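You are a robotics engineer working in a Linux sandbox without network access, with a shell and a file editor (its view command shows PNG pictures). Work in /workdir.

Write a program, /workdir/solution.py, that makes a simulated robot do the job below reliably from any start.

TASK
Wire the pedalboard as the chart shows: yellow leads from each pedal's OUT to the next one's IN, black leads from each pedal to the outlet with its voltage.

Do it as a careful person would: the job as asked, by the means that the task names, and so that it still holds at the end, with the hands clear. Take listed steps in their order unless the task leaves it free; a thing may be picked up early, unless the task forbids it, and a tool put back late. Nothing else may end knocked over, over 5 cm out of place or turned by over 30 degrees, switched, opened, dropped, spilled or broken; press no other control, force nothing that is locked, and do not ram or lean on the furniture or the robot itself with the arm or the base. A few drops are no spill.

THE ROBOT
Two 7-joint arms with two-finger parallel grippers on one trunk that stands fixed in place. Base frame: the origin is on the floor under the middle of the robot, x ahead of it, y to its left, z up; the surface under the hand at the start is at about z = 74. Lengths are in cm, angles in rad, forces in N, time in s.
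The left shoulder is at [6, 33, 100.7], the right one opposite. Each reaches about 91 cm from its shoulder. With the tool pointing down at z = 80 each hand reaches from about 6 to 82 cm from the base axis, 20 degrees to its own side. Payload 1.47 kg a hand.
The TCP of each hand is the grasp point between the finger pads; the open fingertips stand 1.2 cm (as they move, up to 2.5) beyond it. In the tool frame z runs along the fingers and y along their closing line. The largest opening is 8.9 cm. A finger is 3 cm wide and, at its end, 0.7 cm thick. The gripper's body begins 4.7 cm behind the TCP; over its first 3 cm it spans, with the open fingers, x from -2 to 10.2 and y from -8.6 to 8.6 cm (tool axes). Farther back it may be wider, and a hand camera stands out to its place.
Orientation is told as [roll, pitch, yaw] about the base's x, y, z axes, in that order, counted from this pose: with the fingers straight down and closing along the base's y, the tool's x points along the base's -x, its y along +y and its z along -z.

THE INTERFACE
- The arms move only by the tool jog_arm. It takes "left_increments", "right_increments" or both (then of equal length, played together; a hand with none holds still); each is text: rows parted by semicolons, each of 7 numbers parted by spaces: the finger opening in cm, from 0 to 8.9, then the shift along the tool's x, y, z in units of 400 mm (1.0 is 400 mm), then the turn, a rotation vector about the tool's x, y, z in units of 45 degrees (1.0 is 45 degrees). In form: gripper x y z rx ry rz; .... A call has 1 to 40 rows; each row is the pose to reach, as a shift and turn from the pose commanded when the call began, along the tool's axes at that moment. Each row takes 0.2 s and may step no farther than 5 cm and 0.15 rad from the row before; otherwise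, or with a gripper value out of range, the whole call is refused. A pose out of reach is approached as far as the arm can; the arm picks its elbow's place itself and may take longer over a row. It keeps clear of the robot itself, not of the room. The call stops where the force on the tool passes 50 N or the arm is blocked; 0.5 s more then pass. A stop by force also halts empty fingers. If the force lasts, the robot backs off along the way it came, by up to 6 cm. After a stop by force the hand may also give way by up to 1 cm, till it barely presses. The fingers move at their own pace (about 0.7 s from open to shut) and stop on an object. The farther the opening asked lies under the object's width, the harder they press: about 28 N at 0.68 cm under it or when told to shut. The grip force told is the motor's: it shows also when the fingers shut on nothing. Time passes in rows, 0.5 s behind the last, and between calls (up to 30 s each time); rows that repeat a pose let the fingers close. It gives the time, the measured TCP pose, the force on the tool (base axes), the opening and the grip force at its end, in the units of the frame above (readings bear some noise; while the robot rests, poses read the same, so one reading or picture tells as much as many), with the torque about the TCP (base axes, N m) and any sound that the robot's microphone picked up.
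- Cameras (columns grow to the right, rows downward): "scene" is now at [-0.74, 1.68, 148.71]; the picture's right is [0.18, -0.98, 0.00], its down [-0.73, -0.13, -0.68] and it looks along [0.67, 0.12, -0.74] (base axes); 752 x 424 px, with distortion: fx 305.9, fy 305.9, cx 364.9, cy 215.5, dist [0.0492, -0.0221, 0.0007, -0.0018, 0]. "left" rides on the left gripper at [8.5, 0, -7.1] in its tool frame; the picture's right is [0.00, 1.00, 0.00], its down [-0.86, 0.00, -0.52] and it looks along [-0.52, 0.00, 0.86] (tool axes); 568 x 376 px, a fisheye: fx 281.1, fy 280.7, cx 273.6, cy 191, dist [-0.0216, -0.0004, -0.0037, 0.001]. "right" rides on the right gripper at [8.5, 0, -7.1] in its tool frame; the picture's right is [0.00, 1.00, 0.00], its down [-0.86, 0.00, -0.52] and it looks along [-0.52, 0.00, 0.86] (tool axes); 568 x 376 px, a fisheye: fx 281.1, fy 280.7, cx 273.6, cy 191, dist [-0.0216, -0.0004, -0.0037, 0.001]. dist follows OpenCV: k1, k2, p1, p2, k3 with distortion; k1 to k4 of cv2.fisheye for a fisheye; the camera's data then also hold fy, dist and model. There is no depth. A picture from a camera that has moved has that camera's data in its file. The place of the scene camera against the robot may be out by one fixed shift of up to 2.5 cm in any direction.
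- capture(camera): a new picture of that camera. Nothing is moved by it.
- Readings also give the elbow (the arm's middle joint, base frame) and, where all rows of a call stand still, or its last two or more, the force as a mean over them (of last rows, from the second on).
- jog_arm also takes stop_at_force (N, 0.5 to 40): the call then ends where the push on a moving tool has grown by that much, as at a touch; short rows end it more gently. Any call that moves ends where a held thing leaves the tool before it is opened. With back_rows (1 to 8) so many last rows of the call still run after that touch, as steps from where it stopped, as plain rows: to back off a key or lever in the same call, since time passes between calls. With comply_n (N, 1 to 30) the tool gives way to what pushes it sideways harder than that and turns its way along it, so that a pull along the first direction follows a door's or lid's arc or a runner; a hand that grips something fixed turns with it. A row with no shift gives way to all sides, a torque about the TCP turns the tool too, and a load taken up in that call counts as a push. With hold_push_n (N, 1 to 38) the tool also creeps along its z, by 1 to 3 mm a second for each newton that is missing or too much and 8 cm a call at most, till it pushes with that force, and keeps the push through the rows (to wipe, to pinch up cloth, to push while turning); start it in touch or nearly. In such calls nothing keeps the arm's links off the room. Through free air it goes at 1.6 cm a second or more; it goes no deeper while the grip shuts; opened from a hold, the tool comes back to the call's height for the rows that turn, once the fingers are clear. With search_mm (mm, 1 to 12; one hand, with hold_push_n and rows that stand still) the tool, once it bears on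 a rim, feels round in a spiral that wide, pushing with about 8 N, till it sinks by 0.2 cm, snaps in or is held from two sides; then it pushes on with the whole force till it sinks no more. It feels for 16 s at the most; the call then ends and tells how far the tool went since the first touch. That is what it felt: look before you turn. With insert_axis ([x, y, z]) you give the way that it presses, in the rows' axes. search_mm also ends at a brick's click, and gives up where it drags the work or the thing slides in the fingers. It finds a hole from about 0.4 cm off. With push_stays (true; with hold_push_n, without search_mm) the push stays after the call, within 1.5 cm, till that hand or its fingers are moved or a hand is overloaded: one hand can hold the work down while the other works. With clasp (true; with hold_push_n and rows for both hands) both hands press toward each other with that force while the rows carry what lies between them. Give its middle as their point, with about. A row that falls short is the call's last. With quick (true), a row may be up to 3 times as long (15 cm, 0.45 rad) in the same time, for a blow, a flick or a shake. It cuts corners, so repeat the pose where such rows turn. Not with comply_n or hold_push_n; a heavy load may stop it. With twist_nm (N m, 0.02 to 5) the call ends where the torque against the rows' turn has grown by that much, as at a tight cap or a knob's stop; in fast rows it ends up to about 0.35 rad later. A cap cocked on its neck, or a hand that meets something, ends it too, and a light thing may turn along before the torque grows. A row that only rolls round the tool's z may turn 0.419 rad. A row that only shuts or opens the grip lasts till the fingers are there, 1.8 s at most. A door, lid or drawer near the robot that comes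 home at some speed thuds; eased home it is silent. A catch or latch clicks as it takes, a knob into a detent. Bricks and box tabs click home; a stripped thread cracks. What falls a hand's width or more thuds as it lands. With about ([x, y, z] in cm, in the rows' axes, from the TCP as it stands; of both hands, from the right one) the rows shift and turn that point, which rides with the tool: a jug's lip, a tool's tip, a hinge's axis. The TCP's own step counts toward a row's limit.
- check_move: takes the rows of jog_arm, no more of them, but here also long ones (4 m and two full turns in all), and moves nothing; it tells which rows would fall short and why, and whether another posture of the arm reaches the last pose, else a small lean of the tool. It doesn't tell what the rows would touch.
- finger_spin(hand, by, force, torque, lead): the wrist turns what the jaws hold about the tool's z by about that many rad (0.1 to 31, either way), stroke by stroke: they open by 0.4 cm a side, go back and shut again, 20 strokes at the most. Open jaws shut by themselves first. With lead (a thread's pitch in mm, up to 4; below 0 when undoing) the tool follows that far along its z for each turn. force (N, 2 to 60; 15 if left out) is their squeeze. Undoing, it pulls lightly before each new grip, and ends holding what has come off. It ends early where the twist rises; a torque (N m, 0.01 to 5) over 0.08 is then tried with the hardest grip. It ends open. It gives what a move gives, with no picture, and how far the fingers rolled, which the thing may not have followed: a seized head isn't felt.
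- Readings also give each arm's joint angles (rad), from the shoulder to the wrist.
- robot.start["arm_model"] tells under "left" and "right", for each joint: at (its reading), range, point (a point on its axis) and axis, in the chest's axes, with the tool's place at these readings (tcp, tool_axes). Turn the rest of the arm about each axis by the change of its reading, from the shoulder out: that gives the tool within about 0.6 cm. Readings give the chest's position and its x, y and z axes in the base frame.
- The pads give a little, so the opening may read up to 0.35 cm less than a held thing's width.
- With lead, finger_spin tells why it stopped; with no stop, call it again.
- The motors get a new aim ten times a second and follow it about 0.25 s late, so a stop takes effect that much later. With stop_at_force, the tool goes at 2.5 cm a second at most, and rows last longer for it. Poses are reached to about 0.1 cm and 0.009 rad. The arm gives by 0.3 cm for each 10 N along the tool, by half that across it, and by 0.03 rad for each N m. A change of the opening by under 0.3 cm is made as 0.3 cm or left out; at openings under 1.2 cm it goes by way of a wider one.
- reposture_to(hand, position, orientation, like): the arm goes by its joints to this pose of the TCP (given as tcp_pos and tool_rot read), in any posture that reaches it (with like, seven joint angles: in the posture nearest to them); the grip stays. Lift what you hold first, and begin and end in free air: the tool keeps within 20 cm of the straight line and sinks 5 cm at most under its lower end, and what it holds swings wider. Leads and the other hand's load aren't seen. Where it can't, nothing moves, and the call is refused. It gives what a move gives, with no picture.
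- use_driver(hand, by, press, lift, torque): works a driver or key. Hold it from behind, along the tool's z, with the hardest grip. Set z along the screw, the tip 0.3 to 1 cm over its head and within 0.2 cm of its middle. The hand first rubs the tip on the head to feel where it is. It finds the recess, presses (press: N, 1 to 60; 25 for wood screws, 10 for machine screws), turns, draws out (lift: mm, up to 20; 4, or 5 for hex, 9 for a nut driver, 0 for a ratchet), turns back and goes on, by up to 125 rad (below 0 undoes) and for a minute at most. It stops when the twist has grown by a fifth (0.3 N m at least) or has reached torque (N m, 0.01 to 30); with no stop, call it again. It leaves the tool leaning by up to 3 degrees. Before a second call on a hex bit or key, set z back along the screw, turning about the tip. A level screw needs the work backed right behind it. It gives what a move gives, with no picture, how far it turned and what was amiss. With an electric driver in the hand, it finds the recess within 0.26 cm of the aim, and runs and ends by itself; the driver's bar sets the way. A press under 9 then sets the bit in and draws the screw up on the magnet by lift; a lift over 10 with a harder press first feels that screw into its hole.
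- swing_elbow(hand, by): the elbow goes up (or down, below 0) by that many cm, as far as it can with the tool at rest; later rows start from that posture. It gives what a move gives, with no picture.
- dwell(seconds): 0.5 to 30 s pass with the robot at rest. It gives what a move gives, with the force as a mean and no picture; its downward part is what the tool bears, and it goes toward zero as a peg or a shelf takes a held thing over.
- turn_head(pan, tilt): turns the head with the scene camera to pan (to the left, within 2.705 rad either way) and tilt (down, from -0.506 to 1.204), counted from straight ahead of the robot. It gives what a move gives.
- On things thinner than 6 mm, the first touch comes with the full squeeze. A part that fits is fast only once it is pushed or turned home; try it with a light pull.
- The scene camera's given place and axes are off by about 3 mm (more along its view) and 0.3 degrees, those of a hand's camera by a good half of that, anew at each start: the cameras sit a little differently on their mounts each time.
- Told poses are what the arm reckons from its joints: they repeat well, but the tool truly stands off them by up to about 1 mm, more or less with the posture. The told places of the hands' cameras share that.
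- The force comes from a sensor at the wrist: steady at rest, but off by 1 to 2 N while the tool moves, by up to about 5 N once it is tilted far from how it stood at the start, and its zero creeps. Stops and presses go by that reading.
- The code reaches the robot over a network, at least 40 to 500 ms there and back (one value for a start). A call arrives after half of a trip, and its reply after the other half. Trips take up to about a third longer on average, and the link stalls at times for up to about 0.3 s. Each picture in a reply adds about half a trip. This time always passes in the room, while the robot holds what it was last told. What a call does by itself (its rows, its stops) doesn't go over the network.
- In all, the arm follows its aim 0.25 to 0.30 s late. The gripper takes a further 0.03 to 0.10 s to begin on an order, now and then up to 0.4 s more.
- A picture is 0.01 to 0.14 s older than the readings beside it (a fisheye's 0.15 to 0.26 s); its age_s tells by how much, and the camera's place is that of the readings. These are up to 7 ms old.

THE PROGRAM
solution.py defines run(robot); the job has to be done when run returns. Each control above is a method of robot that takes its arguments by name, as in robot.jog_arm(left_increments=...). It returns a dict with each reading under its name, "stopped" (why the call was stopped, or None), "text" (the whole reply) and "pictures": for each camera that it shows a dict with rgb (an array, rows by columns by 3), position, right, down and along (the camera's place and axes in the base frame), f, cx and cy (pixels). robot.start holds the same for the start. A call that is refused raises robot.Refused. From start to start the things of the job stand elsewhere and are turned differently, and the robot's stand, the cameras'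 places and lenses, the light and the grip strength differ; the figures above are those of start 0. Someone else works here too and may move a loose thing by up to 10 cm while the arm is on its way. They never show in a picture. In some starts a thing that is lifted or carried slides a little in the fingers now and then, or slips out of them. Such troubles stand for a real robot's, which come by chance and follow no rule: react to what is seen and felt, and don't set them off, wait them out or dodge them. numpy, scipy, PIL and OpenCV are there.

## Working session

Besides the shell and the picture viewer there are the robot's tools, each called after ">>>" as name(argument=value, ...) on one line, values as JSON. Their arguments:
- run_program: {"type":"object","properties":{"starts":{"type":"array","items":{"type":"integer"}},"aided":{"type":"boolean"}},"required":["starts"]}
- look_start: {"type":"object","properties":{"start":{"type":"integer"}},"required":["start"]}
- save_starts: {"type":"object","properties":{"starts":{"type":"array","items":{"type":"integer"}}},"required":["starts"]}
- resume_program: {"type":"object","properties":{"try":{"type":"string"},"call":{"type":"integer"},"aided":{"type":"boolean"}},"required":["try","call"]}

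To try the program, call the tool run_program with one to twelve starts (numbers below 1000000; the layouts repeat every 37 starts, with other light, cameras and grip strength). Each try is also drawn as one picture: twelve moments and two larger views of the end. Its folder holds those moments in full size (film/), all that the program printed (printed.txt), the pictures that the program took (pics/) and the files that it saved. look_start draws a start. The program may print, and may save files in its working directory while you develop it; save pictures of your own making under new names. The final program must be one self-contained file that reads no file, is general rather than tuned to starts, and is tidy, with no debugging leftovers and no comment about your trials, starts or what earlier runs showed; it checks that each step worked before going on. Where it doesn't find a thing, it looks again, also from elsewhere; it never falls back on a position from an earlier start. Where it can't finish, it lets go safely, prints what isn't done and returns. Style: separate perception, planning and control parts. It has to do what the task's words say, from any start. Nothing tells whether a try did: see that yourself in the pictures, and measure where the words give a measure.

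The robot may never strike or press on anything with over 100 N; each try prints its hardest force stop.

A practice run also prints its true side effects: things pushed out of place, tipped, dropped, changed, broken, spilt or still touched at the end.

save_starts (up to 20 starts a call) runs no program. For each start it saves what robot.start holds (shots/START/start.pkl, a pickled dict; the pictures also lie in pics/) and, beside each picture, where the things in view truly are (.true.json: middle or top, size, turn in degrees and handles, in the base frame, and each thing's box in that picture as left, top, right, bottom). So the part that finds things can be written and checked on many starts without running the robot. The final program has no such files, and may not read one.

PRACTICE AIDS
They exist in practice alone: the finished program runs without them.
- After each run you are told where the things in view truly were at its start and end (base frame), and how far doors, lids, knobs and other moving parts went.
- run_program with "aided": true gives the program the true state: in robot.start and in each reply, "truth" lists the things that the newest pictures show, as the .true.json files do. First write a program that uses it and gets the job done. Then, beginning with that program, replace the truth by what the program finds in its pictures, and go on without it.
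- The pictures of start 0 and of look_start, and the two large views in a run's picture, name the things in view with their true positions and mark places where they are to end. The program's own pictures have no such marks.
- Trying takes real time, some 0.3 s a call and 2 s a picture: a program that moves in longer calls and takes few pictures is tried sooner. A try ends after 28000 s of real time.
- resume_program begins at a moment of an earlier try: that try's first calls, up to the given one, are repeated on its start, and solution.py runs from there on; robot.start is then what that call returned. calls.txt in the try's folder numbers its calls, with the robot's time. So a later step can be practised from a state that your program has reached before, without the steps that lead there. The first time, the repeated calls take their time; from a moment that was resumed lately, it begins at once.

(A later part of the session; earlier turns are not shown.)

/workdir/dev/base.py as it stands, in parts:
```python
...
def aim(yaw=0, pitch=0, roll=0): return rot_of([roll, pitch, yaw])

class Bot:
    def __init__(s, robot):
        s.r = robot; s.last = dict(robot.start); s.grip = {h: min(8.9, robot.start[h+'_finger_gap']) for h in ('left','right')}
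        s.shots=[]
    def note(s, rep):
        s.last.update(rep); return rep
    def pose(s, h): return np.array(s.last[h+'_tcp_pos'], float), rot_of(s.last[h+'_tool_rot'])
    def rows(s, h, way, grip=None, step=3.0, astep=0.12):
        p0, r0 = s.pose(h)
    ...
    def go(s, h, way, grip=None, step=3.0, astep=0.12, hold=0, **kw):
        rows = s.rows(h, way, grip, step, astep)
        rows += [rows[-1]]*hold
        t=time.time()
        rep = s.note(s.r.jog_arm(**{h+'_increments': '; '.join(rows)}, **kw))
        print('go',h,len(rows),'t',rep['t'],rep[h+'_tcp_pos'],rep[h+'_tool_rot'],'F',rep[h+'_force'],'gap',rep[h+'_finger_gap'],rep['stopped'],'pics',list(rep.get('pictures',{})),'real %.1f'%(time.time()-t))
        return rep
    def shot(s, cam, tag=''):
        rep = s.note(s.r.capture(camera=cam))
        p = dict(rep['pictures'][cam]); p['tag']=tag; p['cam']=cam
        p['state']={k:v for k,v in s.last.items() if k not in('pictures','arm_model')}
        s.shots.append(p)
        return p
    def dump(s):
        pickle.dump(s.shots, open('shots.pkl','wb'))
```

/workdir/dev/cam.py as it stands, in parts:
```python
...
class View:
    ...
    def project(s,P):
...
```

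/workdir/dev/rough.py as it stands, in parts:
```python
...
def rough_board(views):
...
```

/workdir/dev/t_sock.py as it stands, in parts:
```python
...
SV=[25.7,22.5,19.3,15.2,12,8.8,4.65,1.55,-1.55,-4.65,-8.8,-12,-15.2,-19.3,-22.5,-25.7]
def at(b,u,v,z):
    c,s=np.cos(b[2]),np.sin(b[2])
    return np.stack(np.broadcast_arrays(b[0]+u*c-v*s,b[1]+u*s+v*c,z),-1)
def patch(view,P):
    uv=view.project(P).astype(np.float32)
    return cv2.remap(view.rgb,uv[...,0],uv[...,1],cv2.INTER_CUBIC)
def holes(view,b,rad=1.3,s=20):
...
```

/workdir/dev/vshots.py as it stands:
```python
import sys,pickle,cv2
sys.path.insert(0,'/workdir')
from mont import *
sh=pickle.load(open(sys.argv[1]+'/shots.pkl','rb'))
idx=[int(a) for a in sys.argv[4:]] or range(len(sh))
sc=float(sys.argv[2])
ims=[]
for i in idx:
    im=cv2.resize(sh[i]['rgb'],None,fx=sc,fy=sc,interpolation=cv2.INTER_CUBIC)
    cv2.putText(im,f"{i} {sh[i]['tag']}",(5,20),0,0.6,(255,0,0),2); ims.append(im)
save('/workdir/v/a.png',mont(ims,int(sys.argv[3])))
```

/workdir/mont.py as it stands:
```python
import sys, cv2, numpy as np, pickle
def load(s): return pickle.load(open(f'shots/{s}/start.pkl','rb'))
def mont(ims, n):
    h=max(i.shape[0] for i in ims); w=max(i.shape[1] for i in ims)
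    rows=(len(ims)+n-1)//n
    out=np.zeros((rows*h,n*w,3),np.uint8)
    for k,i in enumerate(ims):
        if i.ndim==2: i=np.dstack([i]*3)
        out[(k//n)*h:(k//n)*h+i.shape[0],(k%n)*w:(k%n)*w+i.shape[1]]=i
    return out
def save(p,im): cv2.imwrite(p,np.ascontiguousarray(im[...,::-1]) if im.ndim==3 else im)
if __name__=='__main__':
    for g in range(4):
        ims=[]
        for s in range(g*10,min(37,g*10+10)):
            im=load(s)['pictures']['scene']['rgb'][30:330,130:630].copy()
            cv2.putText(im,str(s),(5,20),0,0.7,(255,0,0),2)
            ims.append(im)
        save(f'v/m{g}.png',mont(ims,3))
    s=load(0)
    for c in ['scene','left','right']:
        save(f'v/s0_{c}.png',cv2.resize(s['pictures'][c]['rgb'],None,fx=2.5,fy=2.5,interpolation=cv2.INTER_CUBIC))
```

View /workdir/v/a.png

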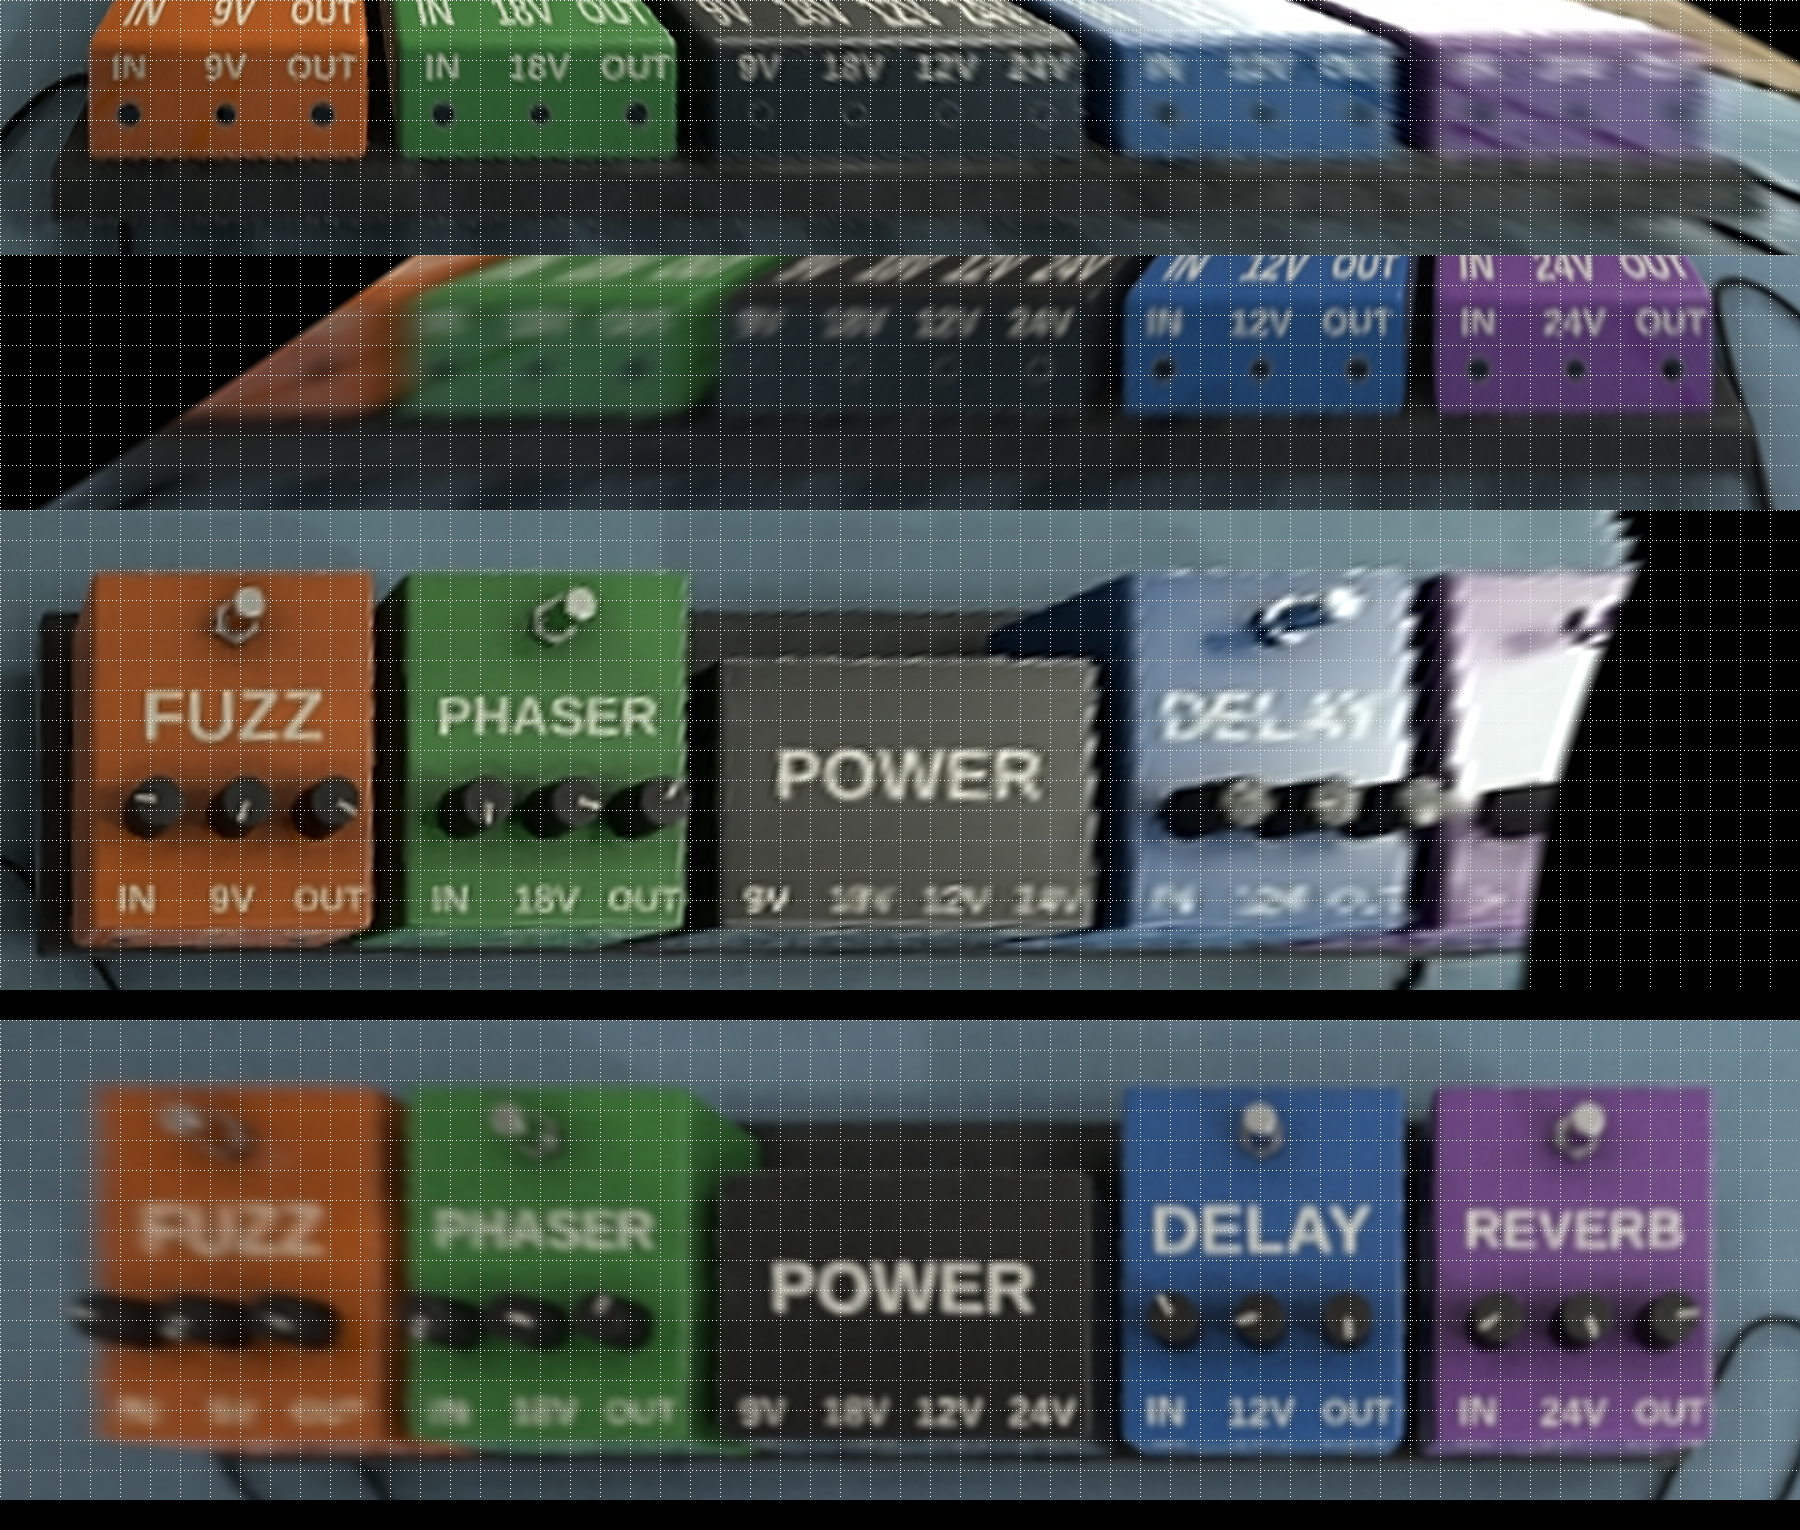

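```bash
cd /workdir; sed -i 's/^SV=.*/SV=[25.6,22.4,19.2,15.2,12,8.8,4.65,1.55,-1.55,-4.65,-8.8,-12,-15.2,-19.2,-22.4,-25.6]/' dev/t_sock.py
python3 - <<'E'
src=open('/workdir/dev/t_sock.py').read().split('ims=[]')[0]
exec(src)
acc=[];Z=[]
for s in range(12):
    sh=pickle.load(open(f'/workdir/runs/006_start{s}/shots.pkl','rb')); V=[View(p) for p in sh]
    b=np.array(rough_board(V[:2])[1:]); rs=[]
    for i in (5,6):
        H=holes(V[i],b); H=holes(V[i],b) 
        f=lambda q: np.concatenate([V[i].project(at(q,0,v,q[3]+q[4]*v))-uv for v,uv,_ in H]+[[q[4]*100]])
        r=least_squares(f,[*b,78.7,0],loss='cauchy',f_scale=0.3); q=r.x; rs.append(q); Z.append(q[3])
        S=40; vv=np.arange(7,-7,-1/S); zz=np.arange(3,-5,-1/S)
        acc.append(patch(V[i],at(q,0,vv[None,:],zz[:,None]+q[3]+q[4]*vv[None,:])).astype(float))
    print(s,'L-R',rs[0][:2]-rs[1][:2],'%.4f'%(rs[0][2]-rs[1][2]),'z %.2f %.2f'%(rs[0][3],rs[1][3]),'rms %.2f'%np.sqrt((r.fun**2).mean()))
print(np.mean(Z),np.std(Z))
L=np.mean(acc[0::2],0);R=np.mean(acc[1::2],0)
g=np.arange(-30,31)/40; rr=np.hypot(*np.meshgrid(g,g)); k=np.exp(-((rr-0.36)/0.06)**2); k-=k.mean()
for im in (L,R):
    sc=cv2.filter2D(im.mean(2),-1,k)
    for v in SV[6:10]:
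        j=int((7-v)*40); w=sc[100:140,j-20:j+20]; a,c=np.unravel_index(w.argmax(),w.shape); print(v,'%.3f %.3f'%(7-(j-20+c)/40,3-(100+a)/40),end=' | ')
    print()
E
```

```text
0 L-R [ 0.36 -0.11] -0.0017 z 78.51 78.70 rms 0.04
1 L-R [ 0.13 -0.05] 6.2820 z 78.73 78.70 rms 0.07
2 L-R [-0.14 -0.05] 0.0037 z 78.88 78.84 rms 0.14
3 L-R [0.05 0.01] 0.0041 z 78.66 79.07 rms 0.09
4 L-R [0.02 0.04] 0.0026 z 78.36 78.70 rms 0.06
5 L-R [ 0.13 -0.25] 0.0071 z 78.87 78.77 rms 0.06
6 L-R [-0.17  0.05] -0.0022 z 78.95 78.74 rms 0.04
7 L-R [ 0.19 -0.09] 0.0037 z 78.89 78.94 rms 0.04
8 L-R [0.3 0.1] -0.0003 z 78.92 78.94 rms 0.07
9 L-R [-0.09 -0.14] -0.0024 z 78.60 78.68 rms 0.03
10 L-R [0.07 0.3 ] -0.0013 z 78.95 78.77 rms 0.04
11 L-R [ 0.53 -0.17] 0.0086 z 78.40 78.88 rms 4.52
78.76910979464328 0.1748937234438783
4.65 4.700 0.000 | 1.55 1.600 0.000 | -1.55 -1.500 0.025 | -4.65 -4.625 0.000 | 
4.65 4.600 0.000 | 1.55 1.500 -0.025 | -1.55 -1.600 0.000 | -4.65 -4.700 0.000 | 
```

```bash
cd /workdir; python3 - <<'E'
s=open('dev/base.py').read()
s=s.replace("print('go',h,len(rows),'t',rep['t'],rep[h+'_tcp_pos'],rep[h+'_tool_rot'],'F',rep[h+'_force'],'gap',rep[h+'_finger_gap'],rep['stopped'],'pics',list(rep.get('pictures',{})),'real %.1f'%(time.time()-t))",
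"log('go',h,len(rows),'t',rep['t'],rep[h+'_tcp_pos'],rep[h+'_tool_rot'],'F',rep[h+'_force'],rep.get(h+'_mean force'),'gap',rep[h+'_finger_gap'],(rep['stopped'] or '')[:60],[l for l in rep['text'].split(chr(10)) if 'heard' in l or 'went since' in l],'real %.1f'%(time.time()-t))")
s=s.replace("class Bot:","np.set_printoptions(precision=2,suppress=True)\ndef log(*a):\n    print(*a,file=open('log.txt','a'))\nclass Bot:")
open('dev/base.py','w').write(s)
E
cat > dev/e5.py <<'E'
def tool_for(phi, tilt):
    return aim(phi+np.pi, tilt)
def pick(b,h,sh,phi,rad,tilt=0.1):
    d=np.array([np.cos(phi),np.sin(phi),0]); R=tool_for(phi,tilt)
    pad=sh-2.0*d; lift=0.06+1.2*np.sin(tilt)
    tcp=np.array([pad[0],pad[1],74+lift])+d*(rad-lift)*np.tan(tilt)-2.5*R[:,2]
    b.go(h,[(tcp+[0,0,1.5],R)],grip=2.6,step=4)
    b.go(h,[(tcp,R)],grip=2.6,step=1)
    b.go(h,[(tcp,R)],grip=0)
    p,Rg=b.pose(h); return Rg.T@(sh-p)
def run(robot):
    b=Bot(robot)
    try:
        h='left'; o=np.array([70.8,13.2,74]); P=lambda u,v,z: o+[u,v,z]
        b.go('right',[([45,-15,100],aim(-0.8,0.3)),([50,-12,88],aim(-1.9,1.3))],step=4.5,astep=0.145)
        b.go(h,[([52,46,88],aim(0.05))],grip=2.6,step=4.5)
        phi=np.radians(-177)
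        sh_t=pick(b,h,np.array([52.6,46.25,74.6]),phi,0.6)
        b.shot(h,'shut')
        p,R=b.pose(h)
        b.go(h,[(p+[0,-2,14],tool_for(-2.4,0.1)),(P(-20,24,40),tool_for(-1.57,0.1))],step=3,astep=0.14,hold=5); b.shot('scene','hang'); b.shot('right','hang'); b.shot(h,'hang')
        b.go(h,[(P(-20,20,30),None),(P(-19,13,20),None),(P(-16,7,12),tool_for(-1.2,0.1))],step=2); b.shot('scene','lay'); b.shot('right','lay')
        R2=tool_for(0,0.1); n=np.array([1.,0,0]); sock=P(0,4.65,4.73)
        at=lambda back,dv=0,dz=0: sock-n*back-R2@sh_t+[0,dv,dz]
        b.go(h,[(at(9),R2)],step=2); b.shot(h,'pre'); b.shot('right','pre'); b.shot('scene','pre')
        for dv,dz in ((0.35,0),(-0.35,0),(0.22,0),(-0.22,0),(0,0.22),(0,-0.22),(0,0)):
            b.go(h,[(at(1.4,dv,dz),R2)],step=2,hold=1)
            b.go(h,[(at(0,dv,dz),R2)],step=0.15,stop_at_force=3)
            log('   OFF',dv,dz,'at',b.pose(h)[0]-at(0))
        for f in (6,6,6,6,6):
            p,R=b.pose(h)
            rep=b.go(h,[(p+n*1.0,R)],step=0.1,stop_at_force=f); log('   push',b.pose(h)[0]-at(0))
            if 'snap' in rep['text']: break
        p,R=b.pose(h); b.go(h,[(p+n*1.0,R)],step=0.2,stop_at_force=30); log('   push',b.pose(h)[0]-at(0))
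        b.shot('right','in')
        p,R=b.pose(h); b.go(h,[(p-n*0.8,R)],step=0.08,stop_at_force=3); log('   pull',b.pose(h)[0]-at(0))
        p,R=b.pose(h); b.go(h,[(p,R)],grip=1.8)
        b.go(h,[(p+[0,0,4],R),(P(-18,14,22),tool_for(0,0.55))],step=3); b.shot(h,'after'); b.shot('scene','after')
    finally:
        b.dump()
E
cat dev/base.py dev/e5.py > solution.py
```

```text
(no output)
```

>>> run_program(starts=[0])

```text
start 0: the program ran to its end; ended at 55 s after 43 calls; force stops 0; side effects: none; picture: runs/007_start0/film.png
truly, at the start (base frame, cm): patch lead middle [55.6, 20.5, 74.3]; patch plug middle [50.6, 28.7, 74.7], turned -2.0 degrees; patch plug middle [54.4, 30.0, 74.7], turned -14.0 degrees; patch lead middle [56.6, 3.3, 74.3]; patch plug middle [50.4, 10.6, 74.7], turned 7.0 degrees; patch plug middle [53.9, 12.5, 74.7], turned -4.0 degrees; patch lead middle [63.9, -14.8, 74.3]; patch plug middle [60.0, -6.1, 74.7], turned -15.0 degrees; patch plug middle [63.9, -5.3, 74.7], turned -29.0 degrees; power lead middle [63.6, 48.9, 74.3]; power plug middle [53.9, 46.3, 74.6], turned 76.0 degrees; power plug middle [53.6, 50.3, 74.6], turned -22.0 degrees; power lead middle [70.7, 39.8, 74.2]; power plug middle [63.8, 32.2, 74.6], turned 95.0 degrees; power plug middle [63.1, 36.2, 74.6], turned -74.0 degrees; power lead middle [65.8, -23.4, 74.6]
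truly, at the end (base frame, cm): patch lead middle [53.1, 20.6, 74.3]; patch plug middle [50.3, 29.6, 74.7], turned -36.0 degrees; patch plug middle [54.3, 30.2, 74.7], turned -5.0 degrees; patch lead middle [56.6, 3.3, 74.3]; patch plug middle [50.4, 10.6, 74.7], turned 7.0 degrees; patch plug middle [53.9, 12.5, 74.7], turned -4.0 degrees; patch lead middle [63.9, -14.8, 74.3]; patch plug middle [60.0, -6.1, 74.7], turned -15.0 degrees; patch plug middle [63.9, -5.3, 74.7], turned -29.0 degrees; power lead middle [44.4, 18.9, 70.0]; power plug middle [58.3, 17.4, 74.6], turned -78.0 degrees; power plug middle [40.1, 19.6, 55.3], turned -97.0 degrees; power lead middle [70.7, 39.8, 74.2]; power plug middle [63.8, 32.2, 74.6], turned 95.0 degrees; power plug middle [63.1, 36.2, 74.6], turned -74.0 degrees; power lead middle [65.8, -23.4, 74.6]
```

```bash
cd /workdir; d=$(ls -d runs/* | tail -1); cut -c1-230 $d/log.txt | sed 's/stopped in row/row/; s/(left hand): the force on the tool//'; python3 dev/vshots.py $d 0.8 3
```

```text
go right 17 t 4.0 [50.06, -12.08, 88.01] [0.011, 1.299, -1.888] F [0.4, 0.3, 0.4] None gap 8.87  [] real 4.5
go left 9 t 6.4 [52.01, 45.95, 87.84] [-0.002, 0.005, 0.045] F [0.6, -0.4, 0.2] None gap 2.61  [] real 2.6
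go left 3 t 7.6 [54.9, 46.36, 78.29] [0.0, 0.098, 0.059] F [-0.1, 0.0, 0.1] None gap 2.61  [] real 1.8
go left 2 t 8.7 [54.69, 46.33, 76.67] [0.0, 0.098, 0.051] F [0.1, 0.0, 0.1] None gap 2.61  [] real 1.2
go left 1 t 10.0 [54.77, 46.48, 76.71] [0.0, 0.098, 0.051] F [0.0, 0.1, 0.4] None gap 1.19  [] real 2.7
go left 19 t 14.6 [50.92, 37.13, 113.9] [0.0, 0.099, 1.571] F [-0.2, -0.2, -0.2] [0.0, -0.2, 0.06] gap 1.19  [] real 17.2
go left 19 t 19.4 [54.83, 20.25, 86.08] [0.003, 0.096, 1.942] F [0.2, 0.0, -0.1] None gap 1.19  [] real 17.4
go left 10 t 22.3 [59.58, 17.73, 80.78] [0.001, 0.103, -3.138] F [0.1, -0.1, -0.3] None gap 1.19  [] real 9.9
go left 5 t 24.3 [67.18, 18.0, 80.82] [0.004, 0.103, -3.142] F [0.1, -0.5, -0.2] None gap 1.19  [] real 6.2
go left 10 t 25.6 [67.34, 18.06, 80.85] [0.002, 0.1, 3.141] F [0.1, -0.4, 0.0] None gap 1.19 row 4  changed  [] real 5.3
   OFF 0.35 0 at [-1.28  0.33  0.01]
go left 2 t 26.6 [67.23, 17.32, 80.85] [0.004, 0.1, 3.14] F [0.1, -0.3, -0.2] None gap 1.19  [] real 3.6
go left 10 t 27.9 [67.36, 17.34, 80.83] [0.004, 0.1, 3.14] F [-0.1, -0.1, 0.0] None gap 1.19 row 3  changed  [] real 4.9
   OFF -0.35 0 at [-1.26 -0.39 -0.01]
go left 2 t 28.9 [67.2, 17.9, 80.88] [-0.005, 0.098, 3.14] F [0.1, -0.4, 0.0] None gap 1.19  [] real 4.4
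go left 10 t 30.2 [67.35, 17.89, 80.8] [-0.005, 0.096, 3.14] F [-0.6, -0.6, -1.0] None gap 1.19 row 4  changed  [] real 5.0
   OFF 0.22 0 at [-1.27  0.16 -0.04]
go left 2 t 31.3 [67.29, 17.5, 80.92] [0.002, 0.105, 3.14] F [-0.2, -0.4, 0.1] None gap 1.19  [] real 3.7
go left 9 t 32.5 [67.34, 17.53, 80.91] [0.002, 0.103, 3.14] F [-0.5, -0.4, 0.3] None gap 1.19 row 3  changed  [] real 4.6
   OFF -0.22 0 at [-1.28 -0.2   0.07]
go left 2 t 33.5 [67.2, 17.72, 81.05] [0.002, 0.103, -3.135] F [0.0, -0.3, -0.3] None gap 1.19  [] real 3.7
go left 10 t 35.0 [67.43, 17.86, 80.86] [-0.003, 0.094, -3.14] F [-0.9, 1.9, -2.6] None gap 1.19 row 5  changed  [] real 6.3
   OFF 0 0.22 at [-1.19  0.13  0.02]
go left 2 t 36.2 [67.28, 17.64, 80.76] [0.0, 0.098, 3.14] F [0.1, -0.5, -0.1] None gap 1.19  [] real 5.0
go left 9 t 37.6 [67.42, 17.83, 80.77] [-0.004, 0.106, -3.14] F [-0.8, 2.2, 0.9] None gap 1.19 row 4  changed  [] real 4.7
   OFF 0 -0.22 at [-1.2   0.1  -0.07]
go left 2 t 38.6 [67.24, 17.5, 80.87] [0.007, 0.101, -3.138] F [0.1, -0.4, -0.2] None gap 1.19  [] real 3.4
go left 10 t 39.8 [67.38, 17.49, 80.85] [0.005, 0.1, -3.138] F [0.0, 0.0, -0.3] None gap 1.19 row 3  changed  [] real 4.6
   OFF 0 0 at [-1.24 -0.24  0.01]
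go left 10 t 41.1 [67.38, 17.5, 80.84] [0.005, 0.1, -3.138] F [0.0, -0.2, -0.2] None gap 1.19 row 4  changed  [] real 3.9
   push [-1.24 -0.23  0.  ]
go left 10 t 42.4 [67.38, 17.5, 80.83] [0.005, 0.1, -3.138] F [-0.1, -0.4, -0.3] None gap 1.19 row 4  changed  [] real 3.2
   push [-1.24 -0.23 -0.01]
go left 10 t 43.7 [67.37, 17.5, 80.82] [0.005, 0.1, -3.138] F [-0.1, -0.3, -0.2] None gap 1.19 row 3  changed  [] real 4.3
   push [-1.25 -0.23 -0.02]
go left 10 t 45.0 [67.37, 17.51, 80.8] [0.005, 0.1, -3.138] F [-0.3, -0.3, -0.1] None gap 1.19 row 4  changed  [] real 4.0
   push [-1.25 -0.22 -0.04]
go left 10 t 46.3 [67.36, 17.52, 80.79] [0.005, 0.1, -3.138] F [-0.3, -0.3, 0.0] None gap 1.19 row 3  changed  [] real 3.8
   push [-1.26 -0.21 -0.05]
go left 5 t 47.9 [67.5, 17.53, 80.63] [0.003, 0.077, 3.138] F [-24.8, 1.0, 5.8] None gap 1.19  [] real 5.7
   push [-1.12 -0.2  -0.21]
go left 10 t 50.9 [67.47, 17.56, 80.74] [0.003, 0.096, 3.137] F [-0.8, -0.3, 0.1] None gap 1.19 row 10  changed [] real 8.0
   pull [-1.15 -0.17 -0.1 ]
go left 1 t 51.9 [67.46, 17.56, 80.84] [0.003, 0.096, 3.137] F [0.0, -0.6, -0.1] [-0.19, -0.4, -0.04] gap 1.77  [] real 4.3
go left 9 t 55.1 [52.79, 27.16, 96.0] [0.002, 0.55, -3.138] F [0.9, -0.9, -0.3] None gap 1.77  [] real 10.6
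```

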